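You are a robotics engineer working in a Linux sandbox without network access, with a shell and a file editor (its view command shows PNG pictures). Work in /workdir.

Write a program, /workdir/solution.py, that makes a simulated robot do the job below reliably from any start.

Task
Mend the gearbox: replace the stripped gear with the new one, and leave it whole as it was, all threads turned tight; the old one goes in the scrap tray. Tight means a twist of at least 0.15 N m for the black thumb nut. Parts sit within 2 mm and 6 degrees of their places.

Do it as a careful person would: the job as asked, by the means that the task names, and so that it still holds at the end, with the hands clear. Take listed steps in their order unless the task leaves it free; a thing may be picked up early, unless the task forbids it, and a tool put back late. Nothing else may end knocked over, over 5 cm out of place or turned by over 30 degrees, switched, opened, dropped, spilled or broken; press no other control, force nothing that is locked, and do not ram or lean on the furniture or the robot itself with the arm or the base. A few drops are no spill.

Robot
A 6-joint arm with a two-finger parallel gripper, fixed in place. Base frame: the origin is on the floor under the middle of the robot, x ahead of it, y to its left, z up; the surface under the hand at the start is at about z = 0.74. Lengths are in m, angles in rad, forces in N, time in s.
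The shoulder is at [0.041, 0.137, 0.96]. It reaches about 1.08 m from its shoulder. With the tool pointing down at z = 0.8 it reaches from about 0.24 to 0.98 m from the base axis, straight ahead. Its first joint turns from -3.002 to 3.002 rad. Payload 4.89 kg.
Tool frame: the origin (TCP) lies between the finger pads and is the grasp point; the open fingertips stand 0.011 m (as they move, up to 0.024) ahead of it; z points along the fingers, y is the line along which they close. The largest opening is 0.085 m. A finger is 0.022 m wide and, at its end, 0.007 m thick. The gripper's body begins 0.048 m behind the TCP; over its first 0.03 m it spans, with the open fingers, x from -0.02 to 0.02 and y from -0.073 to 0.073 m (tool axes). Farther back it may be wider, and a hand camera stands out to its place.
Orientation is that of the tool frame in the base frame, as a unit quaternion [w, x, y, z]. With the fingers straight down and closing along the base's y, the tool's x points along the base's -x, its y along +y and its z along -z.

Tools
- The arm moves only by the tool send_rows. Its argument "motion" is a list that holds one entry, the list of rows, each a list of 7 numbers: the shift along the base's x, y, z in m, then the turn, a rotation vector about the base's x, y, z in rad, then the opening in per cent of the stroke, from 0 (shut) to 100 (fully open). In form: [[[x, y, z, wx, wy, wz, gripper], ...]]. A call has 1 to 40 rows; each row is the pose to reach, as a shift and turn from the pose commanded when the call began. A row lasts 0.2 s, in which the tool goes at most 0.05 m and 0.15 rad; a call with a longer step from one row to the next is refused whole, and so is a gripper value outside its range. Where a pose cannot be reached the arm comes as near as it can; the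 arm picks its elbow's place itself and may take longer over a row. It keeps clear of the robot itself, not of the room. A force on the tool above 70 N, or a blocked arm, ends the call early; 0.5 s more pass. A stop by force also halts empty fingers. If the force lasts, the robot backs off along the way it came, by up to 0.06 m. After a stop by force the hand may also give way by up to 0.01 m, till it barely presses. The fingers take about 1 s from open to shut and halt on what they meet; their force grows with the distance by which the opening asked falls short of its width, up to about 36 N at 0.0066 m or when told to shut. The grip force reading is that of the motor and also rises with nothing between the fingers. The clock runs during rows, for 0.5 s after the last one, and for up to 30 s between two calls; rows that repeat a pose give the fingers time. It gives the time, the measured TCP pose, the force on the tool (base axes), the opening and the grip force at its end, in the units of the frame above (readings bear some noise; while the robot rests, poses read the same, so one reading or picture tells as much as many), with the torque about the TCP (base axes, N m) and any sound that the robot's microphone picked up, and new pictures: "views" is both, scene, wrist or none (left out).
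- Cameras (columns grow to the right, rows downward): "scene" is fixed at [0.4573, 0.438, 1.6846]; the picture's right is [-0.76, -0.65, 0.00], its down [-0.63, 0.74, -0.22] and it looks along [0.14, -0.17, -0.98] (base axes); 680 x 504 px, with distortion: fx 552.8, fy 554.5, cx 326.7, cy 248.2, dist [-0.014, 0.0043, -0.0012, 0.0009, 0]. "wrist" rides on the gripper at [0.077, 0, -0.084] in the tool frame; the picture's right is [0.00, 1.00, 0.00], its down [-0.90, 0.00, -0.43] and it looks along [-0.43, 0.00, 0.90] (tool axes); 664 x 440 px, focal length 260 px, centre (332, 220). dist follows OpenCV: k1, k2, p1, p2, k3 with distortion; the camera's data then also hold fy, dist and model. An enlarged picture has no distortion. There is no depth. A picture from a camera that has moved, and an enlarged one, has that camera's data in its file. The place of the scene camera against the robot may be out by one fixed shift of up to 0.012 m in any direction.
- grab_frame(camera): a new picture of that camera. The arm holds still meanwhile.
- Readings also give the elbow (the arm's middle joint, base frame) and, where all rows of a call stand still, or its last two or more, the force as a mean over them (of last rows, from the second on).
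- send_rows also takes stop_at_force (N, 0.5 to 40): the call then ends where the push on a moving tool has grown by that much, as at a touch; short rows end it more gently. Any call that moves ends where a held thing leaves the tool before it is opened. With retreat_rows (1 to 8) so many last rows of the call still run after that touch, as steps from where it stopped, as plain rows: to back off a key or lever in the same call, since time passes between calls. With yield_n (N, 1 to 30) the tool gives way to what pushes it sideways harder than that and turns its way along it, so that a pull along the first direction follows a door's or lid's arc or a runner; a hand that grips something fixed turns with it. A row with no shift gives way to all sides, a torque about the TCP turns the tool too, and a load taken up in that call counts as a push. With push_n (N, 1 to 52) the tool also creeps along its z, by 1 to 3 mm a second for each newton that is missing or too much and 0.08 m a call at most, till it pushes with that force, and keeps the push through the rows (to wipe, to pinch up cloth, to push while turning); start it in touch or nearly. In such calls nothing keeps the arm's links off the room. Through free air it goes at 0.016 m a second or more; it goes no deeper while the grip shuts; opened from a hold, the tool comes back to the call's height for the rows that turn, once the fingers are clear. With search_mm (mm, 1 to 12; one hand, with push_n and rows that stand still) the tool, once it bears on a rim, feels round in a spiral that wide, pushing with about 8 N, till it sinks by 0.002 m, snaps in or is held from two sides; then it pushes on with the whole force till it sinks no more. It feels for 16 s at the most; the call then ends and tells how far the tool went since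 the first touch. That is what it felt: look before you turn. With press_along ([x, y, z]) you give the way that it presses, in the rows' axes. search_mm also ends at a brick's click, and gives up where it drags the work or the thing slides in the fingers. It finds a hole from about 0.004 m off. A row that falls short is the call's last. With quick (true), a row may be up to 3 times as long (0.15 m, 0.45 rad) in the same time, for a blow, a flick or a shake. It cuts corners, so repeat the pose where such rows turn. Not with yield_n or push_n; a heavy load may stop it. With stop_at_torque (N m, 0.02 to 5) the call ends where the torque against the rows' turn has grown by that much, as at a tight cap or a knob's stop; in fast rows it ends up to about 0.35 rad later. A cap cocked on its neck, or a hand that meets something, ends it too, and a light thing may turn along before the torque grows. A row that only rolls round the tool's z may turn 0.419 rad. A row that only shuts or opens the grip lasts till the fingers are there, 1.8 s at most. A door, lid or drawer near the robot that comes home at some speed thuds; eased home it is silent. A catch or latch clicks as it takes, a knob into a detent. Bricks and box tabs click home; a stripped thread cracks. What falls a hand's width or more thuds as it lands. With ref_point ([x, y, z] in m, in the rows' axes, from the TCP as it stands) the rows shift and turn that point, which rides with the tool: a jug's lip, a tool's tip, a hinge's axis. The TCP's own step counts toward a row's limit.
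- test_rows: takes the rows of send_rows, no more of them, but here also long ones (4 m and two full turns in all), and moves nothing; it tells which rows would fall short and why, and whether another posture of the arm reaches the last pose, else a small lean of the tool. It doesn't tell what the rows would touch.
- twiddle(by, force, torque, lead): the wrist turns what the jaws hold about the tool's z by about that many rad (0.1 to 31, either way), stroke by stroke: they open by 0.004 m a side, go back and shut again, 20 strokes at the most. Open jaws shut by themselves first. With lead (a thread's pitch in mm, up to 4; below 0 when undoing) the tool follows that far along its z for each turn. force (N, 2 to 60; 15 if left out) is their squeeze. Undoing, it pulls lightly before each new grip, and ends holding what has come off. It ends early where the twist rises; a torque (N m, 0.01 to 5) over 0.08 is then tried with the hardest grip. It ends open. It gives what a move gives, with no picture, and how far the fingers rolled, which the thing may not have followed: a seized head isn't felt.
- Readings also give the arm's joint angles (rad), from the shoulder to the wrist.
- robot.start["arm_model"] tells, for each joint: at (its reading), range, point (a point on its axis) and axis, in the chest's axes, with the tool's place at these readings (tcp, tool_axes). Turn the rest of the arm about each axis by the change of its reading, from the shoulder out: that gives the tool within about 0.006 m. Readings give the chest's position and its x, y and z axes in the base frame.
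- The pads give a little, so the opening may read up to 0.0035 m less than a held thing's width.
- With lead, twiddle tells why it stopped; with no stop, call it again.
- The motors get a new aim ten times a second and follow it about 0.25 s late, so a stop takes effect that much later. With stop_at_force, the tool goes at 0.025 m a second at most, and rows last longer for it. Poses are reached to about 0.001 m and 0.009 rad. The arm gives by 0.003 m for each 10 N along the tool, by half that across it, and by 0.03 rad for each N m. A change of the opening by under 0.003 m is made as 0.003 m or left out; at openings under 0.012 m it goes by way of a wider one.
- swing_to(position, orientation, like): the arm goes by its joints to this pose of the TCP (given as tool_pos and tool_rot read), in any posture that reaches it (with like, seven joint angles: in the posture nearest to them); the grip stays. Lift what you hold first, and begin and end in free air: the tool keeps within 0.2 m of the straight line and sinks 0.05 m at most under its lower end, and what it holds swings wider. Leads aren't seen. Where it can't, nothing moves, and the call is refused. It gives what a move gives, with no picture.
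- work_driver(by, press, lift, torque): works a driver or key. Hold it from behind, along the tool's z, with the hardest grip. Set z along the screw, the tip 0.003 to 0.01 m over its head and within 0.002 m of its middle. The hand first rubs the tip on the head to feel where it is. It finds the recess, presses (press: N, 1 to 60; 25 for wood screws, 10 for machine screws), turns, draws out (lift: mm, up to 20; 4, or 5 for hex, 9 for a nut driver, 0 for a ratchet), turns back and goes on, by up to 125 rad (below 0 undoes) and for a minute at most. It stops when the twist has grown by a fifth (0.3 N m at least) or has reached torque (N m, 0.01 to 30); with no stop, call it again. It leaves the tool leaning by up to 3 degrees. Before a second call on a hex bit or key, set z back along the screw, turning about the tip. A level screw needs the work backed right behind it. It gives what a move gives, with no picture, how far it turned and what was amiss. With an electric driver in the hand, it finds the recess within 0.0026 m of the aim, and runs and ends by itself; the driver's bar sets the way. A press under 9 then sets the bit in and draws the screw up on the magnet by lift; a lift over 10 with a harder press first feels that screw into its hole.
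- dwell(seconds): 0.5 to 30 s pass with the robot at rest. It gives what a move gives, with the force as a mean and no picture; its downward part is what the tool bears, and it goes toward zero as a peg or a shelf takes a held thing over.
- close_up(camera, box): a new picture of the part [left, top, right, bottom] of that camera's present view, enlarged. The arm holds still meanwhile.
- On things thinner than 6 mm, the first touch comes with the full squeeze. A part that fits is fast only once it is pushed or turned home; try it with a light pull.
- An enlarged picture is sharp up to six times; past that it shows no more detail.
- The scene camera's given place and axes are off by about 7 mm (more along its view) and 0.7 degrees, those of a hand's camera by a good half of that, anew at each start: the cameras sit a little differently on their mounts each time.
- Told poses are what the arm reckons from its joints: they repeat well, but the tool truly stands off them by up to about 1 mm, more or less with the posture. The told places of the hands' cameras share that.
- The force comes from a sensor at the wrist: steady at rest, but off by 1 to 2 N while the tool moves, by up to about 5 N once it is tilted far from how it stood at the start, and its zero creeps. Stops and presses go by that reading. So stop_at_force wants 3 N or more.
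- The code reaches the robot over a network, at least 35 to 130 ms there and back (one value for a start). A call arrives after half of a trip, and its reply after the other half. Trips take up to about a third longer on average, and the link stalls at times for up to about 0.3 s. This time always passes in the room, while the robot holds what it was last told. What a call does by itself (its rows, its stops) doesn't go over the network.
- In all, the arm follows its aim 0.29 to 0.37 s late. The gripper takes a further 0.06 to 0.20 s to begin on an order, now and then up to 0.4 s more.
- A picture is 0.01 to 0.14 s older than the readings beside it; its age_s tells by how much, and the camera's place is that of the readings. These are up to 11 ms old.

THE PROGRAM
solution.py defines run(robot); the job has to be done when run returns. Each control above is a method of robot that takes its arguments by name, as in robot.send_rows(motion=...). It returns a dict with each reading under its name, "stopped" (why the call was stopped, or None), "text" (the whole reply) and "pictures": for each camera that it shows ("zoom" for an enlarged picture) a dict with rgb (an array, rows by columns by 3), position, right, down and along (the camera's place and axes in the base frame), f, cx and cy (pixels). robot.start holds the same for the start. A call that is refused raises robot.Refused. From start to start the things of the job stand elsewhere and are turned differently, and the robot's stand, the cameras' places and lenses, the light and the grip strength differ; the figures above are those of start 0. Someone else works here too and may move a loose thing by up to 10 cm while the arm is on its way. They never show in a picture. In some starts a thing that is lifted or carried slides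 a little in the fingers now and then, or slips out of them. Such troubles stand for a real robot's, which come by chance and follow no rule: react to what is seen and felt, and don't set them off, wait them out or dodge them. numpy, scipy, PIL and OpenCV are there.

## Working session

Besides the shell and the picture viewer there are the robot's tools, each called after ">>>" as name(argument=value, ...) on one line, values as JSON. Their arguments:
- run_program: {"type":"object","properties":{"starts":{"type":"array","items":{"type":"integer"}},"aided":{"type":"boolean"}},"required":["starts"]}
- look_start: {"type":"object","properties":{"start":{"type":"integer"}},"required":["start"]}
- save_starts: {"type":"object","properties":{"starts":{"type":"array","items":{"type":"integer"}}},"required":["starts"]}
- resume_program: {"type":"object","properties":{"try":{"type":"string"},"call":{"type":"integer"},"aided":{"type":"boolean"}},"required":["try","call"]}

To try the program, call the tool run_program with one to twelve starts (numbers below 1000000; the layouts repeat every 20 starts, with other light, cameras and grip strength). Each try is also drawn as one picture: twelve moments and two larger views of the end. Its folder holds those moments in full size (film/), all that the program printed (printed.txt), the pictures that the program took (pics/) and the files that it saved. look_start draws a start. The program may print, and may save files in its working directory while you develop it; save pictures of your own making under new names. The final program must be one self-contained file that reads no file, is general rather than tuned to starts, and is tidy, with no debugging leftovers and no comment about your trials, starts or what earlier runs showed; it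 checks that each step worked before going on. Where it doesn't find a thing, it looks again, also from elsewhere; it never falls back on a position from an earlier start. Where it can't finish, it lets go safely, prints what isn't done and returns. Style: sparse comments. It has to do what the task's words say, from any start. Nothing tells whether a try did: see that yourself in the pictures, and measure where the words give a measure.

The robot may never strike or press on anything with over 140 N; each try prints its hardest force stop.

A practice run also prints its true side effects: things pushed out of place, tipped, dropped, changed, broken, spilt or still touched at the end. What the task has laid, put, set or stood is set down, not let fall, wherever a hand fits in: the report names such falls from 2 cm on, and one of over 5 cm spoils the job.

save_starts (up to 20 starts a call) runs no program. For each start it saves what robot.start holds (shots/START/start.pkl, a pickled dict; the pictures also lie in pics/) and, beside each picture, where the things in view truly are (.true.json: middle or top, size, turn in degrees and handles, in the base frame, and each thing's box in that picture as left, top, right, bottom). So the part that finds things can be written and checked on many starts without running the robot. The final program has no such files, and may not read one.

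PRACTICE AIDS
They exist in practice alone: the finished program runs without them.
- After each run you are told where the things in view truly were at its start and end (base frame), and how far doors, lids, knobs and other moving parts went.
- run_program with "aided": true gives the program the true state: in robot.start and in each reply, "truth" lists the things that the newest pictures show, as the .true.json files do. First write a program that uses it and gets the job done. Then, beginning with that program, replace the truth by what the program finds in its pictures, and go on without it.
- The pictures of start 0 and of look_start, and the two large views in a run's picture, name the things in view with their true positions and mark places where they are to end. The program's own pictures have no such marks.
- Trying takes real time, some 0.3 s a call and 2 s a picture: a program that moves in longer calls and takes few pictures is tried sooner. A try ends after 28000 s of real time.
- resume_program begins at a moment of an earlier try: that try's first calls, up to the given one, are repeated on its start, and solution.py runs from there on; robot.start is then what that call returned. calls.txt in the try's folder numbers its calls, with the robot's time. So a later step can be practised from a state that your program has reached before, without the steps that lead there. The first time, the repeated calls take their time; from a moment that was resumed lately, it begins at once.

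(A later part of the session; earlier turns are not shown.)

```bash
cd /workdir && cat src/c_parts.py src/d_eye.py src/d_room.py
```

```text
# ---------------------------------------------------------------- the gearbox
# Its frame has its origin on the board under its middle, x along the bar towards the red gear.

STUDS = (0.09, -0.09)
SHAFTS = (-0.0265, 0.01, 0.0465)
GEAR_SEATS = (0.042, 0.049, 0.056)
BAR_SEAT, NUT_SEAT, SHAFT_TIP, STUD_TIP = 0.073, 0.078, 0.077, 0.089
REST_TOP, TRAY_FLOOR, TRAY_RIM = 0.0085, 0.004, 0.02
DISC_PITCH, PINION_PITCH = 2 * np.pi / 26, 2 * np.pi / 10
THREAD_PITCH, THREAD_LENGTH = 0.001, 0.006

PLATE = rectangle(0.21, 0.084)
BAR = rectangle(0.204, 0.024)
TRAY = rectangle(0.1, 0.09)
RESTS = [rectangle(0.007, 0.044, at) for at in (-0.065, 0.065)]
DISC = cogs(26, [(0.0231, 0.00135), (0.0249, 0.0013), (0.0264, 0.0009), (0.02762, 0.00038)], phase=0.5)
COARSE_DISC = cogs(26, [(0.0231, 0.00135), (0.02762, 0.0006)], phase=0.5)
PINION = cogs(10, [(0.0075, 0.0014), (0.0093, 0.0015), (0.0107, 0.001), (0.0118, 0.0003)])
KNURL = ring(0.01235, 48)


def hole(radius, z, at=0.0):
    return Outline.around(ring(radius, 16, at), [z], 'dark')


def border(corners, z, spacing=1.0):
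    return Outline.around(corners, [z], 'colour', spacing)


def bar_holes(z):
    return [hole(0.0029, z, at) for at in SHAFTS]


def gear_shape(crown, *drum):
    marks = [Outline.around(crown, [0.016], 'bright'), hole(0.00285, 0.016)]
    faces = [border(COARSE_DISC, 0.0055), marks[1], *drum], [border(COARSE_DISC, 0), hole(0.00285, 0)]
    return Shape(DISC, 0, 0.0055, Outline.around(DISC, [0, 0.0055], 'colour'), marks, faces)


def nut_shape():
    marks = [hole(0.0033, 0.014)]
    faces = ([border(KNURL[::2], 0.0135), *marks],
             [border(KNURL[::2], 0.0053), border(ring(0.0075, 16), 0), hole(0.0033, 0)])
    return Shape(KNURL, 0.0053, 0.0135, Outline.around(KNURL, [0.0053, 0.0135], 'colour'), marks, faces)


def bar_shape():
    def holes(z):
        rims = [border(ring(0.003, 8, at), z) for at in SHAFTS + STUDS]
        return Outline(np.vstack([r.points for r in rims]), np.vstack([r.normals for r in rims]), 'colour')

    marks = bar_holes(0.005) + [hole(0.0033, 0.005, at) for at in STUDS]
    faces = tuple([border(BAR, z, 0.008), holes(z)] for z in (0.005, 0))
    return Shape(BAR, 0, 0.005, Outline.around(BAR, [0, 0.005], 'colour', 0.003), marks, faces)


def gearbox_shape():
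    sides = Outline.around(rectangle(0.13, 0.024), [NUT_SEAT], 'bright', 0.004)
    return replace(FRAME, marks=[sides.only(sides.normals[:, 0] == 0), *bar_holes(NUT_SEAT)])


FRAME = Shape(PLATE, 0, 0.0112, Outline.around(PLATE, [0.0112], 'off mat', 0.0025))
GEARBOX = gearbox_shape()
COMPOUND_GEAR = gear_shape(PINION)
DRUM_GEAR = gear_shape(ring(0.0128), border(ring(0.0128, 16), 0.016))
NUT = nut_shape()
TOP_BAR = bar_shape()
TOOTH_GAPS = (np.arange(26) + 0.5) * DISC_PITCH


@dataclass(eq=False)
class Part:
    name: str
    colour: str
    shape: Shape
    patch: np.ndarray       # what shows of it from above
    place: Pose             # in the gearbox
    tip: float              # the height at which it meets its shaft or stud
    period: float           # the turn after which its rim looks the same
    grips: np.ndarray       # the tool's headings that suit it
    lift: float             # of the TCP over its foot
    width: float
    opening: float
    mounted: bool = True
    fallen: bool = False    # it may lie any way
    pose: Pose = None       # where it last was
    grip: Pose = None       # how it sits in the tool
    phase: float = 0.0      # its turn in the gearbox

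    @property
    def radius(self):
        return np.linalg.norm(self.shape.corners, axis=1).max()

    @property
    def girth(self):
        return np.ptp(self.shape.corners[:, 1])

    @property
    def hull(self):
        rim = rectangle(0.206, 0.026) if self.shape is TOP_BAR else ring(self.radius + 0.002, 12)
        return np.array([level(p, z) for p in rim for z in (0, self.shape.top + 0.002)])

    def lowest(self, pose):
        """The height of its lowest point at this pose."""
        ends = np.vstack([np.c_[ring(0.0075), np.full(32, z)] for z in (0, 0.014 if self.shape is NUT else 0.016)])
        return pose(np.vstack(self.shape.slices(2) + [ends] * (self.shape is not TOP_BAR)))[:, 2].min()


def gear(name, colour, stage, **state):
    common = name, colour
    seat = ring(0.024), Pose.flat([SHAFTS[stage], 0, GEAR_SEATS[stage]]), SHAFT_TIP, DISC_PITCH
    if stage == 2:
        return Part(*common, DRUM_GEAR, *seat, TOOTH_GAPS, 0.021, 0.055, 0.069, **state)
    return Part(*common, COMPOUND_GEAR, *seat, np.arange(10) * PINION_PITCH, 0.0315, 0.0225, 0.032, **state)


def nut(name, stud):
    return Part(name, 'black', NUT, ring(0.011), Pose.flat([stud, 0, NUT_SEAT]), STUD_TIP, 0,
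                np.arange(24) * np.pi / 12, 0.0265, 0.0244, 0.036)


def top_bar():
    return Part('top bar', 'grey', TOP_BAR, BAR, Pose.flat([0, 0, BAR_SEAT]), STUD_TIP, np.pi,
                np.array([0, np.pi]), 0.019, 0.024, 0.038)


# ---------------------------------------------------------------- the hand camera

class Eye:
    def __init__(self, robot, arm):
        self.robot, self.arm = robot, arm
        self.whole = Picture(robot.start['pictures']['wrist'])
        self.mount = arm.pose.inverse() * self.whole.told
        self.correction = Pose.flat([0, 0, 0])

    def look(self, points=None):
        """A picture enlarged on these points, with the hand blanked out."""
        size = np.array(self.whole.rgb.shape[1::-1])
        low, high = np.zeros(2), size
        if points is not None:
            self.whole.camera = self.arm.pose * self.mount * self.correction
            pixels = np.clip(self.whole.project(points), 0, size)
            low, high = pixels.min(0), pixels.max(0)
        half = size / 2 * np.clip(((high - low) / size).max(), 1 / 6, 1)
        middle = np.clip((low + high) / 2, half, size - half)
        box = [int(round(v)) for v in (*(middle - half), *(middle + half))]
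        picture = Picture(self.robot.close_up(camera='wrist', box=box)['pictures']['zoom'])
        # The tool's position is told more truly than the camera's.
        picture.told.pos = self.arm.pose.pos - picture.told.rot @ self.mount.inverse().pos
        picture.camera = picture.told * self.correction
        self.hide_hand(picture)
        return picture

    def hide_hand(self, picture):
        tool, half, tip = self.arm.pose, self.arm.width / 2, tip_reach(self.arm.width)
        finger = np.vstack([block((-0.012, 0.012), (half - 0.0005, half + 0.009), (tip + 0.0005, tip - 0.04)),
                            block((-0.015, 0.015), (half + 0.016,), (tip - 0.008,)),
                            block((-0.02, 0.02), (half + 0.008, 0.078), (-0.04, -0.065))])
        for corners in (finger, finger * [1, -1, 1], block((-0.02, 0.035), (-0.05, 0.05), (-0.052, -0.07))):
            picture.hide(tool(corners))

    def calibrate(self, views, frame):
        """Finds the camera's true place on the hand from the gearbox's edges in several views."""
        def unpack(step):
            return Pose(step[:3], turn(step[3:6])), frame * Pose.flat([step[6], step[7], 0], step[8])

        def misfit(step):
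            correction, pose = unpack(step)
            gaps = np.concatenate([e.misfit(pose, e.picture.told * correction) for e in views])
            return np.r_[softened(gaps, 0.3), 30 * step[:6]]

        step = np.zeros(9)
        for reach in (0.002, 0.001, 0.0007):
            step = least_squares(misfit, step, x_scale=0.001).x
            self.correction, pose = unpack(step)
            for view in views:
                view.picture.camera = view.picture.told * self.correction
            views = [Edges.find(e.picture, GEARBOX.outlines(pose, e.picture), pose, reach) for e in views]
        return pose, views


LYING = [0.005, 0.005, 0, 0, 0, 0.1]
HELD = [0.005, 0.0005, 0.003, 0.003, 0.04, 0.1]


def recognise(picture, part, guess, shifts, slack, leans=((0, 0, 0),), heading=None):
    """The pose of a part near a guess, and how well the picture bears it out.

    Shifts, leans and slack go by the axes of the heading, or else of the guess."""
    shape, toothed = part.shape, part.period == DISC_PITCH
    axes = spin(guess.yaw if heading is None else heading)
    turns = span(0.12, 0.035) if toothed else span(0.04, 0.02) if part.period else (0.0,)
    poses = [Pose(guess.pos, turn(axes @ lean) @ guess.rot @ spin(yaw)) for lean in leans for yaw in turns]
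    outlines = shape.outlines(guess, picture)
    pose = best_pose(picture, outlines[:1] if toothed else outlines, poses, shifts @ axes.T, 0.0007)
    slack = np.array(slack) * [1, 1, 1, 1, 1, part.period > 0]
    pose, _ = fit(picture, shape, pose, slack, (0.0012, 0.0008), axes)
    if shape is COMPOUND_GEAR or shape is TOP_BAR:
        turns = span(np.pi / 2 - 0.1, DISC_PITCH) if toothed else (0, np.pi)
        poses = [Pose(pose.pos, pose.rot @ spin(yaw)) for yaw in turns]
        pose = best_pose(picture, shape.marks, poses, np.zeros((1, 3)), 0.0004)
    pose, edges = fit(picture, shape, pose, slack, (0.0008, 0.0005), axes)
    return pose, edges.support(pose)


class Search:
    """Finds a part that may lie any way, from several pictures."""
    SWARM = 500

    def __init__(self, pictures, part):
        self.pictures, self.part, self.shape = pictures, part, part.shape
        self.shades = [p.repainted(np.log(p.rgb + 15), 0.8) for p in pictures]
        votes = (np.select([m[part.colour], m['mat'], m['off mat']], [1, -1, -0.3])
                 for m in (colours(p.rgb) for p in pictures))
        self.votes = [p.repainted(np.dstack([v] * 3), 3) for p, v in zip(pictures, votes)]
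        rim = border(part.patch, 0, 0.025).points[::1 if part.shape is TOP_BAR else 3]
        self.inside = np.vstack([0.95 * rim, 0.55 * rim]) + part.shape.middle

    def likeness(self, middles, rots, blur):
        def placed(points):
            return (points - self.shape.middle) @ rots.transpose(0, 2, 1) + middles[:, None]

        inside = placed(self.inside)
        total = sum(np.nan_to_num(votes.sample(inside)[..., 0]).mean(1) for votes in self.votes)
        for side, outlines in zip((1, -1), self.shape.faces):
            for outline, weight in zip(outlines, (1, 0.5, 0.5)):
                inner, outer = (placed(outline.points + way * blur * outline.normals) for way in (-1, 1))
                for picture in self.shades:
                    shown = side * ((picture.camera.pos - middles) * rots[:, :, 2]).sum(1) > 0
                    if shown.any():
                        change = picture.sample(outer[shown]) - picture.sample(inner[shown])
                        step = 1.7 * change.mean(-1) if outline.channel == 'dark' else strength(change)
                        total[shown] += weight * np.nan_to_num(np.clip(2 * step, -0.3, 1) - 0.3).mean(1)
        return total / len(self.pictures)

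    def first_swarm(self, guess, floor, random):
        count = self.SWARM
        middles = level(guess.pos, floor) + random.uniform([-0.02, -0.02, 0], [0.02, 0.02, 0.02], (count, 3))
        middles[::3, 2] += random.uniform(0, 0.08, len(middles[::3]))
        angles = random.uniform(0, 2 * np.pi, (count, 3))
        halves = np.pi * random.integers(0, 2, count)
        if self.shape is TOP_BAR:
            angles = np.c_[guess.yaw + halves, random.normal(0, 0.4, count), np.zeros(count)]
        else:
            angles[:, 1] = np.where(random.random(count) < 0.6, halves, angles[:, 1])
        return middles, Rotation.from_euler('ZXZ', angles).as_matrix()

    def labelled(self, pose):
        """Whether the bar shows the lettering of its upper side."""
        along = np.linspace(-0.072, -0.054, 40)
        strips = (pose(block(along, across, [0.005])) for across in (span(0.0015, 0.0005), (-0.006, 0.006)))
        letters, beside = ([p.sample(strip).mean() for p in self.pictures] for strip in strips)
        return (np.divide(letters, beside) < 0.93).any()

    def swarm(self, guess, floor, random):
        """The best of many poses that take ever smaller steps, and its likeness."""
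        count, culled = self.SWARM, self.SWARM // 8
        middles, rots = self.first_swarm(guess, floor, random)
        lever = np.array([0.015, 0.1, 0.1]) if self.shape is TOP_BAR else self.part.radius
        for size in np.geomspace(0.005, 0.0002, 45):
            step = random.normal(0, size, (count, 6)) * (random.random((count, 6)) < 0.5)
            middles, rots = np.r_[middles, middles + step[:, :3]], np.r_[rots, rots @ turn(1.5 * step[:, 3:] / lever)]
            scores = self.likeness(middles, rots, np.clip(size, 0.0004, 0.0015)) - (middles[:, 2] < floor - 0.012)
            kept = np.arange(count) + count * (scores[count:] > scores[:count])
            kept = kept[np.argsort(-scores[kept])]
            kept[-culled:] = kept[:culled]
            middles, rots = middles[kept], rots[kept]
        return Pose(middles[0] - rots[0] @ self.shape.middle, rots[0]), scores[kept[0]]

    def near(self, guess, floor):
        results = []
        for seed in range(5):
            results.append(self.swarm(guess, floor, np.random.default_rng(seed)))
            pose, likeness = max(results, key=lambda result: result[1])
            if not 0.3 < likeness < 1.7:
                break
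        if self.shape is TOP_BAR:
            over, under = sorted([pose, pose * Pose(2 * self.shape.middle, turn([np.pi, 0, 0]))], key=lambda p: p.tilt)
            pose = over if self.labelled(over) else under
        return pose, likeness


# ---------------------------------------------------------------- room for the hand

BODY = np.vstack([block((-0.02, 0.02), span(0.075, 0.015), [-0.045]),
                  block(np.linspace(0.05, 0.095, 4), span(0.045, 0.0225), [-0.08]),
                  *[np.c_[ring(0.045 if z > -0.2 else 0.06, 12), np.full(12, z)] for z in span(0.1, 0.025) - 0.19]])


def finger_points(width):
    """Points on the fingers and their links, on their way from a little wider to this opening."""
    def layer(across, beyond, z):
        return block(across, np.outer([-1, 1], width / 2 + np.array(beyond)).ravel(), z)

    tip = tip_reach(width)
    return np.vstack([layer(span(0.011, 0.0055), (0.001, 0.008, 0.014), [tip]),
                      layer((-0.014, 0.014), (0.008, 0.022), [tip - 0.015]),
                      layer((-0.018, 0.018), (0.008, 0.02, 0.032), (-0.01, -0.027))])


class Room:
    """How high things stand on and around the board, but for one part."""

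    def __init__(self, charts, board, frame, gears, part):
        self.chart, self.floor = charts[0], board.pos[2]
        along, across, _ = board.inverse()(self.chart.points).transpose(2, 0, 1)
        x, y, _ = frame.inverse()(self.chart.points).transpose(2, 0, 1)
        plate = (np.abs(x) < 0.106) & (np.abs(y) < 0.043)
        known = np.any([plate, *(chart.masks['mat'] for chart in charts)], 0).astype(np.uint8)
        cv2.fillConvexPoly(known, cv2.convexHull(np.round(self.chart.pixels(part.pose(part.hull))).astype(np.int32)), 1)
        layers = [(known == 0, 0.024), ((np.abs(along) > 0.41) | (across < -0.25), 0.04), (across > 0.185, 0.26),
                  (plate, 0.012), ((np.abs(x) < 0.098) & (np.abs(y) < 0.012), STUD_TIP + 0.003),
                  *[(np.hypot(x - g.place.pos[0], y) < 0.03, g.place.pos[2] + 0.008) for g in gears]]
        self.heights = np.max([area * height for area, height in layers], 0)

    def clash(self, points):
        """0 if these points are all clear, about 1 if one meets something, and more the deeper it goes."""
        depth = max((self.chart.read(self.heights, points) + self.floor - points[:, 2]).max(), 0)
        return min(depth / 0.004, 1) + depth / 0.04
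```

```bash
cd /workdir && sed -n 1,420p src/e_job.py
```

```text
# ---------------------------------------------------------------- the job

TRAVEL = 0.135      # height of the TCP over the board at which it clears the gearbox with a part
ATTEMPTS = 6
TIGHT = 0.28
HAND = np.vstack([block((-0.025, 0.025), span(0.075, 0.015), (-0.045,)),
                  block(np.linspace(0.04, 0.11, 5), (-0.035, 0, 0.035), (-0.05,))])
OVERVIEWS = [(0, 0, -1), (0.1, 0, -1), (-0.1, 0, -1), (0, 0, 0), (0, 0, 2), (0.2, -0.15, 0), (-0.15, -0.15, 2)]
CALIBRATION_VIEWS = [(-0.08, 0.055, -1), (0, 0.055, -1), (0.08, 0.055, -1), (0.02, 0, 0),
                     (-0.04, 0, 0), (0, -0.055, 1), (0.03, 0, 2)]
PITCH_STEP, EASY_PITCH, STEEPEST_GRASP = np.radians([5, 50, 66])


def unrest(tilt):
    """How bad it is to let a part go at this tilt: either it tips upright, or it had better lie flat."""
    return tilt if tilt < 1.25 else 2 + np.pi - tilt


class Job:
    def __init__(self, robot):
        self.robot = robot
        self.arm = Arm(robot)
        self.eye = Eye(robot, self.arm)
        self.nuts = [nut('nut at the drum end', STUDS[0]), nut('nut at the motor end', STUDS[1])]
        self.bar = top_bar()
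        self.old = gear('stripped gear', 'tan', 0)
        self.gears = [gear('new gear', 'white', 0, mounted=False),
                      gear('blue gear', 'blue', 1), gear('red gear', 'red', 2)]
        self.parts = [*self.nuts, self.bar, self.old, *self.gears]
        self.board = self.frame = self.rests = self.tray = self.chart = self.room = self.held = None

    def steps(self):
        new, blue, red = self.gears
        return [('find the gearbox', self.find_gearbox),
                *[(f'take off the {p.name}', partial(self.take_off, p)) for p in (*self.nuts, self.bar, red, blue)],
                ('put the stripped gear in the scrap tray', self.scrap),
                *[(f'fit the {p.name}', partial(self.install, p)) for p in (new, blue, red, self.bar)],
                *[(f'screw on and tighten the {p.name}', partial(self.screw_on, p)) for p in self.nuts],
                ('check the work', self.check)]

    # ------------------------------------------------------------ finding things

    @property
    def travel(self):
        hanging = self.held.grip(self.held.hull)[:, 2].max() if self.held else 0
        return self.board.pos[2] + max(TRAVEL, hanging + 0.1)

    def rise(self):
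        if self.arm.aim.pos[2] < self.travel - 0.002:
            self.arm.reach(self.arm.aim.at(self.travel), step=0.012)
        if self.arm.aim.tilt < np.pi - 0.15:
            self.arm.reach(Pose.down(self.arm.aim.pos, self.arm.aim.yaw))

    def look(self, points=None):
        picture = self.eye.look(points)
        if self.held:
            picture.hide((self.arm.pose * self.held.grip)(self.held.hull))
        return picture

    def overviews(self):
        """Pictures of the whole board, each from another place."""
        for x, y, quarters in OVERVIEWS:
            self.rise()
            tool = self.board * Pose.down([x, y, 0.28], quarters * np.pi / 2)
            self.arm.reach(self.arm.eased(tool), None if self.held else STROKE, rest=1)
            yield self.look()

    def lay_out(self, picture, height):
        return Map(picture, self.board([0, 0, height]), 0.42)

    def find_board(self):
        for _ in range(3):
            scene = Picture(self.robot.grab_frame(camera='scene')['pictures']['scene'])
            chart = Map(scene, level(self.arm.pose.pos, BOARD_LEVEL), 0.9)
            points = chart.points[chart.board()]
            if len(points) * Map.STEP ** 2 > 0.15:
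                middle, (length, width), angle = cv2.minAreaRect(points[:, :2].astype(np.float32))
                yaw = np.radians(angle + 90 * (width > length))
                across = heading(middle) - np.pi / 2
                self.board = Pose.flat([*middle, BOARD_LEVEL], across + wrap(yaw - across, np.pi))
                return
            self.arm.reach(Pose(self.arm.aim.pos * [0.8, 0.8, 1], self.arm.aim.rot))
        raise Failed('the board is not in sight')

    def find_frame(self):
        for picture in self.overviews():
            for guess in self.lay_out(picture, FRAME.top).matches('off mat', [PLATE], span(np.pi / 2, 0.05), 0.6):
                guess = guess.raised(-FRAME.top)
                pose = best_pose(picture, FRAME.outlines(guess, picture), [guess.turned(a) for a in span(0.06, 0.02)],
                                 block(span(0.016, 0.002), span(0.016, 0.002), span(0.012, 0.006)), 0.002)
                pose, edges = fit(picture, FRAME, pose, [0.01, 0.01, 0.01, 0, 0, 0.05], (0.004, 0.002))
                if edges.support(pose) < 0.45:
                    continue
                if self.frame:
                    return Pose.flat(level(pose.pos, self.frame.pos[2]),
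                                     self.frame.yaw + wrap(pose.yaw - self.frame.yaw, np.pi))
                chart = Map(picture, pose([0, 0, GEAR_SEATS[2] + DRUM_GEAR.top]), 0.1)
                drum = np.c_[ring(0.02, 24, SHAFTS[2]), np.zeros(24)]
                return max(pose, pose.turned(np.pi), key=lambda p: chart.read(chart.masks['red'], p(drum)).sum())
        raise Failed('the gearbox is not in sight')

    def calibration_views(self, frame):
        views = []
        for x, y, quarters in CALIBRATION_VIEWS:
            tool = frame * Pose.down([x, y, TRAVEL + 0.012], quarters * np.pi / 2)
            self.arm.reach(self.arm.eased(tool), rest=2)
            picture = self.look(frame(block((-0.115, 0.115), (-0.05, 0.05), (FRAME.top,))))
            pose = best_pose(picture, GEARBOX.outlines(frame, picture), [frame.turned(a) for a in span(0.04, 0.02)],
                             block(span(0.024, 0.002), span(0.024, 0.002), span(0.006, 0.006)), 0.0018)
            pose, edges = fit(picture, GEARBOX, pose, [0.01] * 5 + [0.02], (0.003, 0.002, 0.001))
            if edges.support(pose) > 0.5:
                views.append(edges)
        return views

    def find_gearbox(self):
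        """Also finds the camera's true place, and the board's height by a touch on the top bar."""
        self.find_board()
        for _ in range(3):
            frame = self.find_frame()
            views = self.calibration_views(frame)
            if len(views) < len(CALIBRATION_VIEWS) - 1:
                continue
            frame, views = self.eye.calibrate(views, frame)
            if min(view.support(frame) for view in views) < 0.5:
                continue
            above = frame * Pose.down([-0.008, 0, TRAVEL + 0.012], 0)
            self.arm.reach(above, 0.0)
            touched = self.arm.go(above.raised(-0.07), step=0.002, stop_at_force=4)
            surface = self.arm.pose.pos[2] - tip_reach(0) - NUT_SEAT
            self.arm.reach(above, self.nuts[0].opening)
            if touched:
                self.board = self.board.at(surface)
                self.frame, _ = self.eye.calibrate(views, frame.at(surface))
                return
        raise Failed('the gearbox could not be measured')

    def survey(self, yaw=0.0):
        """Measures the loose frame anew, and how a held part sits in the fingers."""
        for _ in range(3):
            self.rise()
            view = self.frame.turned(yaw)
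            self.arm.reach(view * Pose.down([0.012, 0, TRAVEL], 0), rest=2)
            if self.held:
                self.measure_grip()
            picture = self.look(view(block((-0.05, 0.115), (-0.055, 0.055), (FRAME.top,))))
            pose = best_pose(picture, FRAME.outlines(self.frame, picture),
                             [self.frame.turned(a) for a in span(0.06, 0.015)],
                             block(span(0.008, 0.001), span(0.008, 0.001), [0]), 0.001)
            pose, edges = fit(picture, FRAME, pose, LYING, (0.002, 0.001))
            on_end = (np.abs(edges.misfit(pose)) < 0.4) & (edges.normals[:, 0] != 0)
            if edges.support(pose) > 0.6 and on_end.sum() >= 6:
                self.frame = pose
                return
            self.frame = self.find_frame()
        raise Failed('the frame could not be measured')

    def inspect(self, part, guess):
        """Looks closely whether the part is near this pose; if so, gives the picture."""
        self.rise()
        self.arm.reach(Pose.down(level(guess.pos, self.travel), self.grasp(part, guess).yaw), part.opening, rest=2)
        picture = self.look(np.vstack([guess(part.hull) + d for d in block((-0.02, 0.02), (-0.02, 0.02), [0])]))
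        shifts = block(span(0.01, 0.001), span(0.01, 0.001), [0])
        pose, support = recognise(picture, part, guess, shifts, LYING)
        if support < 0.55:
            return None
        part.pose = pose
        return picture

    def taken(self, point, part):
        """Whether another part is known to be there."""
        poses = [self.frame * p.place if p.mounted else p.pose for p in self.parts if p is not part]
        return any(np.linalg.norm(pose.pos - point) < 0.015 for pose in poses if pose)

    def sightings(self, part, least=0.5, beyond=0.0):
        yaws = span(np.pi / 2, 0.03) if part is self.bar else (self.frame.yaw,)
        for picture in self.overviews():
            for match in self.lay_out(picture, part.shape.top).matches(part.colour, [part.patch], yaws, least, beyond):
                match = match.at(self.board.pos[2])
                if (self.board.inverse()(match.pos)[1] < 0.19 and gap(match.pos, self.arm.shoulder) > 0.3
                        and not self.taken(match.pos, part)):
                    yield match

    def locate(self, part):
        """Finds a part that stands upright, and gives a close picture of it."""
        if part.mounted:
            self.survey()
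        known = self.frame * part.place if part.mounted else part.pose
        for guess in chain([known] if known else [], self.sightings(part)):
            picture = self.inspect(part, guess)
            if picture:
                part.mounted = gap(part.pose.pos, self.frame(part.place.pos)) < 0.003
                if part.mounted:
                    part.phase = part.pose.yaw - self.frame.yaw
                return picture
        return None

    def seated(self, part):
        self.survey()
        place = self.frame * part.place
        if not self.inspect(part, place):
            return False
        part.phase = part.pose.yaw - self.frame.yaw
        return (np.linalg.norm(part.pose.pos - place.pos) < 0.0015 and part.pose.tilt < 0.04
                and (part is not self.bar or abs(wrap(part.phase)) < 0.05))

    # ------------------------------------------------------------ handling

    def overhang(self, tool):
        return max(self.board.inverse()(tool(HAND))[:, 1].max() - 0.17, 0)

    def awkwardness(self, tool):
        """How near the hand would come to the gearbox and to what stands behind the board."""
        hand = self.frame.inverse()(tool(HAND))
        room = np.hypot(np.maximum(np.abs(hand[:, 0]) - STUDS[0], 0), hand[:, 1])
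        crowding = np.where(hand[:, 2] < STUD_TIP + 0.011, 0.03 - room, 0).max()
        return (300 * max(crowding, 0) + 60 * self.overhang(tool) + 20 * (abs(self.arm.wrist_for(tool)) > WRIST_RANGE)
                + 0.3 * abs(wrap(tool.yaw - self.frame.yaw)))

    def grasp(self, part, pose, picture=None):
        """The tool's pose for gripping a part that lies at this pose."""
        tools = [self.arm.leaned(pose * Pose.down([0, 0, part.lift], yaw), pose.pos) for yaw in part.grips]
        costs = [self.awkwardness(tool) + 30 * abs(tool.rot[:, 1] @ pose.rot[:, 2]) for tool in tools]
        if picture and not part.mounted and part.shape is not COMPOUND_GEAR:
            chart = Map(picture, pose.pos, 0.06)
            reach = part.opening / 2 + np.array([0.001, 0.005, 0.009])
            fingers = block(span(0.012, 0.006), np.r_[reach, -reach], [0])
            costs = [c + 10 * chart.read(chart.masks['off mat'], t(fingers)).mean() for c, t in zip(costs, tools)]
        tool = tools[int(np.argmin(costs))]
        return tool.at(max(tool.pos[2], self.board.pos[2] + tip_reach(part.width) + 0.001))

    def hover(self, tool, opening=None):
        """Comes over this pose, the tool upright on the way."""
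        self.rise()
        if tool.tilt < np.pi - 0.15:
            self.arm.reach(Pose.down(level(tool.pos, self.travel), tool.yaw), opening)
        self.arm.reach(tool.at(self.travel), opening)

    def seize(self, part, tool, width, opening):
        """Grips and lifts a part, if it is where and as wide as expected."""
        self.hover(tool, opening)
        self.arm.go(tool, step=0.005, stop_at_force=8)
        if self.arm.pose.pos[2] < tool.pos[2] + 0.003:
            self.arm.fingers(0)
            if abs(self.arm.width - width) < 0.003:
                self.lift(part)
                return True
            self.arm.fingers(opening)
        return False

    def pick(self, part):
        for attempt in range(ATTEMPTS):
            if part.fallen:
                self.recover(part, attempt > 1)
            picture = self.locate(part)
            if picture and self.seize(part, self.grasp(part, part.pose, picture), part.width, part.opening):
                return
            part.fallen = True
        raise Failed(f'the {part.name} could not be gripped')

    def lift(self, part):
        part.grip = self.arm.pose.inverse() * part.pose
        self.held, self.arm.load = part, self.arm.width
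        above = self.arm.aim.at(self.travel)
        for _ in range(3):
            if not self.arm.go(above, step=0.005, stop_at_force=12):
                part.mounted = False
                return
        self.release()
        raise Failed(f'the {part.name} is stuck')

    def release(self):
        part, self.held = self.held, None
        part.pose = self.arm.pose * part.grip
        self.arm.fingers(part.girth + 0.014 if part.fallen else part.opening)

    def measure_grip(self):
        part, tool = self.held, self.arm.pose
        guess = tool * part.grip
        picture = self.eye.look(np.vstack([guess(part.hull) + d for d in block((-0.01, 0.01), (-0.01, 0.01), [0])]))
        shifts = block(span(0.004, 0.001), [0], span(0.002, 0.002))
        pose, support = recognise(picture, part, guess, shifts, HELD, heading=tool.yaw)
        if support < 0.72:
            shifts = block(span(0.014, 0.001), [0], span(0.012, 0.002))
            leans = block([0], span(0.35, 0.05), [0])
            slid = recognise(picture, part, guess, shifts, HELD, leans, tool.yaw)
            pose, support = max((pose, support), slid, key=lambda result: result[1])
        if support < 0.55:
            raise Askew('sits askew in the fingers')
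        part.grip = tool.inverse() * pose

    def lower(self, tool, slow):
        """Goes down till it touches, gently from the height slow on, and gives the height that is left."""
        self.hover(tool)
        if not self.arm.go(tool.raised(slow), step=0.005, stop_at_force=7):
            self.arm.go(tool.raised(-0.006), step=0.002, stop_at_force=4)
        return self.arm.pose.pos[2] - tool.pos[2]

    def set_down(self, pose, leeway):
        """Sets the held part down at this pose, unless it meets something at another height."""
        def tool_for(yaw):
            tool = self.arm.leaned(pose.turned(yaw) * part.grip.inverse(), pose.pos)
            return tool.raised(part.radius * np.sin((tool * part.grip).tilt))

        part = self.held
        yaw = min((0.0,) if part is self.bar else span(np.pi, 0.2), key=lambda a: self.awkwardness(tool_for(a)))
        self.arm.reach(tool_for(yaw).at(self.travel), rest=1)
        with suppress(Askew):
            self.measure_grip()
        if abs(self.lower(tool_for((self.arm.pose * part.grip).yaw - pose.yaw), 0.012)) > leeway:
            self.rise()
            return False
        self.release()
        part.pose = Pose.flat(level(part.pose.pos, pose.pos[2]), part.pose.yaw)
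        self.rise()
        return True

    def free_spots(self, part):
        """Clear places on the mat near the gearbox, best first."""
        chart, side = self.chart, np.sign(part.place.pos[0] - 0.02)
        free = chart.masks['mat'] & (np.abs(self.rests.inverse()(chart.points)[..., :2]) > [0.105, 0.03]).any(-1)
        room = ndimage.distance_transform_edt(free) * Map.STEP
        wanted = self.frame([0.15 * side, -0.11, 0] if part.shape is NUT else [0.05 * side, 0.108, 0])
        stretch = np.maximum(np.linalg.norm((chart.points - self.arm.shoulder)[..., :2], axis=-1) - 0.82, 0)
        cost = np.linalg.norm(chart.points - wanted, axis=-1) + 3 * stretch + 9 * (room < part.radius + 0.022)
        while cost.min() < 0.6:
            spot = chart.points[np.unravel_index(np.argmin(cost), cost.shape)]
            yield Pose.flat(level(spot, self.board.pos[2]), self.frame.yaw)
            cost[np.linalg.norm(chart.points - spot, axis=-1) < 0.06] = 9

    def park(self, part):
        if part.fallen:
            return self.lay_down(part)
        if part is self.bar:
            yaw = self.rests.yaw + np.pi * round(wrap((self.arm.pose * part.grip).yaw - self.rests.yaw) / np.pi)
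            spots = [Pose.flat(self.rests.pos, yaw)] * 2
        else:
            spots = islice(self.free_spots(part), 4)
        if not any(self.set_down(spot, 0.005) for spot in spots):
            raise Failed(f'there is no room to set the {part.name} down')

    def look_round(self):
        for picture in self.overviews():
            self.chart = self.lay_out(picture, 0.004)
            if not self.rests:
                found = self.lay_out(picture, REST_TOP).matches('off mat', RESTS, span(np.pi / 2, 0.03))
                self.rests = found[0] if found else None
            if self.rests:
                return
        raise Failed('the rests for the top bar are not in sight')

    def move(self, part, take, put):
        """Takes a part and puts it somewhere, taking it up again if it slips."""
        for _ in range(ATTEMPTS):
            try:
                take(part)
                return put(part)
            except Askew as trouble:
                print(f'The {part.name} {trouble}.')
                self.park(part)
            except Slipped as trouble:
                print(f'The {part.name} {trouble}.')
                self.held = None
                under = self.arm.pose * part.grip
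                part.pose = Pose.flat(level(under.pos, self.board.pos[2]), under.yaw)
            part.fallen, part.mounted, take = True, False, self.pick
        raise Failed(f'the {part.name} keeps slipping')

    # ------------------------------------------------------------ after a fall

    def views_round(self, part, guess):
        tall = gap(guess.pos, self.frame.pos) < 0.11 and abs(self.frame.inverse()(guess.pos)[1]) < 0.035
        reach = (part.radius + 0.032) * np.array([-1, 1])
        window = level(guess.pos, self.board.pos[2]) + block(reach, reach, (0, 0.09 if tall else 0.015))
        self.rise()
        for quarters in (0, -1, 2, 1):
            tool = self.arm.eased(Pose.down(level(guess.pos, self.travel + 0.02), self.board.yaw + quarters * np.pi / 2))
            self.arm.reach(Pose(tool.pos - self.board.rot[:, 1] * self.overhang(tool), tool.rot), STROKE, rest=2)
            yield self.look(window)

    def study(self, part):
        """Finds a part whichever way it lies, and what stands around it."""
        guesses = chain([part.pose or self.frame * part.place], self.sightings(part, 0.25, 0.25), [self.frame * part.place])
        visited, best = [], (0.8, None, None)
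        for guess in guesses:
            while all(gap(guess.pos, place) > 0.02 for place in visited):
                visited.append(guess.pos)
                pictures = list(self.views_round(part, guess))
                pose, likeness = Search(pictures, part).near(guess, self.board.pos[2])
                if likeness > 0.6 and not self.taken(pose.pos, part):
                    guess = pose
                    best = max(best, (likeness, pose, pictures), key=lambda result: result[0])
            if best[0] > 1.3:
                break
        _, part.pose, pictures = best
        if not part.pose:
            raise Failed(f'the {part.name} is not in sight')
        charts = [self.lay_out(picture, 0.004) for picture in (*pictures, next(self.overviews()))]
        gears = [p for p in (self.old, *self.gears) if p.mounted]
        self.room = Room(charts, self.board, self.frame, gears, part)

    def stands(self, part):
        """Whether a part stands upright where it can be gripped as usual."""
        if part.pose.tilt * max(part.radius, 0.025) > 0.0025:
            return False
        levels = [z for z in (0, part.place.pos[2]) if abs(part.pose.pos[2] - self.board.pos[2] - z) < 0.0025]
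        part.pose = Pose.flat(level(part.pose.pos, self.board.pos[2] + levels[0]) if levels else part.pose.pos,
                              part.pose.yaw)
        tool = self.grasp(part, part.pose)
        return (gap(part.pose.pos, self.frame(part.place.pos)) < 0.003
                or self.room.clash(tool(np.vstack([BODY, finger_points(part.width)]))) < 0.3)

    def rim_grasps(self, part):
        """Ways to grip a part across its rim, each with a rating of what it is good for."""
        floor, hull = part.lowest(part.pose) + 0.001, part.pose(part.hull)
        fingers, tip = finger_points(part.girth), tip_reach(part.girth)
        yaws = TOOTH_GAPS if part.shape is COMPOUND_GEAR else part.grips
        offsets = span(0.096, 0.032) if part is self.bar else [0]
        for yaw, pitch, offset, shift in product(yaws, span(np.pi, PITCH_STEP), offsets, span(0.005, 0.005)):
```

```bash
cd /workdir && sed -n 421,900p src/e_job.py
```

```text
            contact = (part.pose * Pose.down(part.shape.middle + [offset, 0, 0], yaw)).pitched(pitch)
            if contact.tilt < np.pi - STEEPEST_GRASP:
                continue
            tool = contact * Pose.flat([shift, 0, 0.006 - tip])
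            tool = tool.raised(max(floor - tool(fingers)[:, 2].min(), 0))
            x, _, z = tool.inverse()(contact.pos)
            hold = min(0.011 - abs(x), tip - z, 0.004)
            if hold > 0.001 and tool.inverse()(hull)[:, 2].min() > -0.035:
                outcome = min(unrest(np.clip(abs(pitch) + way * EASY_PITCH, 0, np.pi)) for way in (-1, 1))
                yield tool, outcome + 3 * abs(offset) + 10 * abs(shift) - 100 * hold

    def take_by_rim(self, part, tried):
        def cost(tool, rating):
            again = sum(np.abs(tool(BODY) - other(BODY)).max() < 0.04 for other in tried)
            return (rating + 3 * (self.room.clash(tool(fingers)) + self.room.clash(tool(BODY)) + again)
                    + 20 * self.arm.strained(tool) + 0.3 * (np.pi - tool.tilt) + 6 * tool.rot[2, 1] ** 2)

        fingers = finger_points(part.girth)
        tool, _ = min(self.rim_grasps(part), key=lambda grasp: cost(*grasp), default=(None, None))
        if not tool:
            raise Failed(f'the {part.name} lies where it cannot be gripped')
        tried.append(tool)
        return self.seize(part, tool, part.girth, part.girth + 0.014)

    def lay_down(self, part):
        """Sets a part down in a clear place, turned as far towards upright as the hand allows."""
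        def touching(pitch):
            tool = Pose.down([0, 0, 0], 0).pitched(pitch)
            lowest = min(part.lowest(tool * part.grip), tool(fingers)[:, 2].min())
            return Pose(-level((tool * part.grip)(part.shape.middle), lowest), tool.rot)

        def cost(place):
            return (3 * self.room.clash(place(needed)) + self.room.clash(place(lane))
                    + 20 * self.arm.strained(place * tool) + abs(place.rot[:, 0] @ self.board.rot[:, 1])
                    + 2 * gap(place.pos, self.frame([0.2, 0.05, 0])) + (gap(place.pos, part.pose.pos) < 0.04))

        fingers = finger_points(part.girth)
        tool = min((t for t in map(touching, span(1.48, PITCH_STEP)) if t(BODY)[:, 2].min() > 0.002),
                   key=lambda t: unrest((t * part.grip).tilt) + 0.1 * (np.pi - t.tilt))
        bed = block(span(part.radius + 0.025, 0.004), span(part.girth / 2 + 0.025, 0.004), [0.004])
        needed = np.vstack([tool(BODY), tool(fingers), bed])
        lane = Pose.down([-part.radius, 0, 0.025], 0).pitched(STEEPEST_GRASP)(BODY)
        places = (self.board * Pose.flat(spot, yaw) for spot in block(span(0.32, 0.02), span(0.12, 0.02), [0])
                  for yaw in np.r_[span(0.5, 0.25), np.pi + span(0.5, 0.25)])
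        self.lower(min(places, key=cost) * tool, 0.012)
        self.release()
        part.pose = Pose.flat(part.pose(part.shape.middle), part.pose.yaw)

    def recover(self, part, elsewhere):
        """Brings a part that may lie any way to stand upright."""
        tried = []
        for _ in range(8):
            self.study(part)
            if not elsewhere and self.stands(part):
                part.fallen = part.mounted = False
                return
            if self.take_by_rim(part, tried):
                self.lay_down(part)
                tried, elsewhere = [], False
        raise Failed(f'the {part.name} could not be set upright')

    # ------------------------------------------------------------ taking apart

    def take_off(self, part):
        self.look_round()
        self.move(part, self.unscrew if part.shape is NUT else self.pick, self.park)

    def find_tray(self):
        def near_views():
            if self.tray:
                tool = min((Pose.down(self.tray([0, 0, TRAVEL]), yaw) for yaw in span(np.pi, 0.2)),
                           key=lambda t: self.awkwardness(t.raised(-0.1)))
                self.arm.reach(Pose(tool([-0.06, 0, 0]), tool.rot), rest=1)
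                yield self.look()

        for picture in chain(near_views(), self.overviews()):
            found = self.lay_out(picture, 0.8 * TRAY_RIM).matches('orange', [TRAY], span(np.pi / 2, 0.1), 0.75)
            if found:
                self.tray = found[0].at(self.board.pos[2])
                return
        raise Failed('the scrap tray is not in sight')

    def put_in_tray(self, part):
        for _ in range(3):
            self.find_tray()
            if self.set_down(self.tray.raised(TRAY_FLOOR), 0.008):
                return
        raise Failed(f'the {part.name} does not go into the tray')

    def in_tray(self):
        picture = self.locate(self.old)
        if not picture:
            return False
        chart = Map(picture, self.old.pose.pos, 0.05)
        return chart.read(chart.masks['orange'], self.old.pose.pos[:2] + ring(0.034)).mean() > 0.6

    def scrap(self):
        for _ in range(3):
            self.tray = None
            self.find_tray()
            self.move(self.old, self.pick, self.put_in_tray)
            if self.in_tray():
                return
        raise Failed('the stripped gear does not stay in the tray')

    # ------------------------------------------------------------ putting together

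    def meshing_phase(self, part):
        """The turn at which a gear's teeth fall between those of the pinion that drives it."""
        stage = self.gears.index(part)
        if stage == 0:
            return self.old.phase
        return -wrap(self.gears[stage - 1].phase, PINION_PITCH) * DISC_PITCH / PINION_PITCH

    def seat(self, part):
        """Puts the held part over its shaft or studs and lets go once it is home."""
        home = THREAD_LENGTH if part.shape is NUT else 0.0
        tip = part.tip - part.place.pos[2] - home
        reverse = part is self.bar and part.grip.rot[0, 0] < 0
        for third in (0, 0, 1, -1, 0, 1, -1):
            self.survey(np.pi * reverse)
            phase = 0.0 if part is self.bar else (self.arm.pose * part.grip).yaw - self.frame.yaw
            if part in self.gears:
                phase += wrap(self.meshing_phase(part) + third * DISC_PITCH / 3 - phase, DISC_PITCH)
            tool = (self.frame * part.place).raised(home).turned(phase) * part.grip.inverse()
            height = self.lower(tool, tip + 0.004)
            if abs(height - tip) < 0.003:
                self.arm.stay(3, push_n=6, search_mm=3)
            elif 0.0015 < height < tip:
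                self.arm.stay(5, push_n=8)
            if abs(self.arm.pose.pos[2] - tool.pos[2]) < 0.0022:
                self.release()
                part.mounted = True
                return
        raise Failed(f'the {part.name} does not go home')

    def install(self, part):
        for _ in range(3):
            self.move(part, self.pick, self.seat)
            if self.seated(part):
                return
            part.fallen, part.mounted = True, False
        raise Failed(f'the {part.name} does not sit right')

    # ------------------------------------------------------------ the nuts

    def regrip(self, part, point, way):
        """Grips a nut with the wrist wound back for a whole stroke; way is 1 to undo and -1 to do up."""
        arm = self.arm
        if arm.opening < part.opening:
            arm.fingers(part.opening)
        tool = arm.wound(point, way * WRIST_RANGE)
        if arm.aim.pos[2] > point[2] + 0.01:
            arm.reach(tool.at(self.travel), wrist=way * WRIST_RANGE)
            arm.go(tool, step=0.005, stop_at_force=8)
        else:
            arm.go(tool, wrist=way * WRIST_RANGE)
        idle = arm.twist
        arm.fingers(0)
        if abs(arm.width - part.width) > 0.003:
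            raise Failed(f'the {part.name} could not be gripped')
        return idle

    def stroke(self, way, **options):
        """Turns the gripped nut along its thread and gives the turns made, and whether it came to a stop."""
        start = self.arm.wrist
        angle = start + way * WRIST_RANGE
        rows = [(UP * share * angle * THREAD_PITCH / (2 * np.pi), UP * share * angle, 0.0)
                for share in np.linspace(0, 1, 15)[1:]]
        stopped = self.arm.send(rows, quick=True, **options)
        return abs(self.arm.wrist - start) / (2 * np.pi), stopped

    def comes_off(self):
        start = self.arm.aim
        before = self.arm.pose.pos[2]
        self.arm.send([(UP * height, np.zeros(3), 0.0) for height in (0.001, 0.002, 0.003, 0.003, 0.003)])
        if self.arm.pose.pos[2] - before > 0.002:
            return True
        self.arm.go(start)
        return False

    def unscrew(self, part):
        if not (self.locate(part) and part.mounted):
            raise Failed(f'the {part.name} is not on its stud')
        turns = 0.0
        for _ in range(14):
            foot = self.frame(part.place.pos) + UP * min(turns * THREAD_PITCH, THREAD_LENGTH)
            self.regrip(part, foot + UP * part.lift, 1)
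            turns += self.stroke(1)[0]
            if turns * THREAD_PITCH > THREAD_LENGTH and self.comes_off():
                part.pose = Pose.flat(self.arm.pose.pos - UP * part.lift, self.arm.pose.yaw)
                return self.lift(part)
        raise Failed(f'the {part.name} does not come off')

    def tighten(self, idle):
        """Turns on in small steps and gives the greatest twist felt."""
        twist = 0.0
        for _ in range(24):
            self.arm.send([(np.zeros(3), -0.045 * UP, 0.0)] * 2)
            twist = max(twist, self.arm.twist - idle)
            if twist > TIGHT:
                break
        return twist

    def screw_down(self, part):
        turns, stopped = 0.0, False
        for _ in range(16):
            foot = self.frame(part.place.pos) + UP * max(THREAD_LENGTH - turns * THREAD_PITCH - 0.0005, 0)
            idle = self.regrip(part, foot + UP * part.lift, -1)
            if stopped and (twist := self.tighten(idle)) > 0.85 * TIGHT:
                self.arm.fingers(part.opening)
                print(f'The {part.name} is tight at {twist:.2f} N m after {turns:.1f} turns.')
                return
            made, stopped = self.stroke(-1, stop_at_torque=0.08)
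            turns += made
        raise Failed(f'the {part.name} does not come tight')

    def screw_on(self, part):
        self.move(part, self.pick, self.seat)
        self.survey()
        self.screw_down(part)
        if not self.seated(part):
            raise Failed(f'the {part.name} is not down on the bar')

    def check(self):
        if not self.in_tray():
            self.scrap()
        for part in (self.bar, *self.nuts):
            if not self.seated(part):
                raise Failed(f'the {part.name} is out of place')

    def withdraw(self):
        """Sets down what is still in the hand and takes the hand away."""
        with suppress(Failed, self.robot.Refused):
            if self.held:
                self.rise()
                self.park(self.held)
        with suppress(Failed, self.robot.Refused):
            if self.held:
                self.arm.go(self.arm.aim.at(self.board.pos[2]), step=0.002, stop_at_force=4)
                self.release()
            self.arm.fingers(max(self.arm.opening, self.nuts[0].opening))
            if self.board:
                next(self.overviews())


def run(robot):
    job = Job(robot)
    steps = job.steps()
    try:
        while steps:
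            steps[0][1]()
            steps.pop(0)
        print('The gearbox is mended.')
    except (Failed, robot.Refused) as trouble:
        print(f'Stopped: {trouble}. Not done: {"; ".join(name for name, _ in steps)}.')
    job.withdraw()
```

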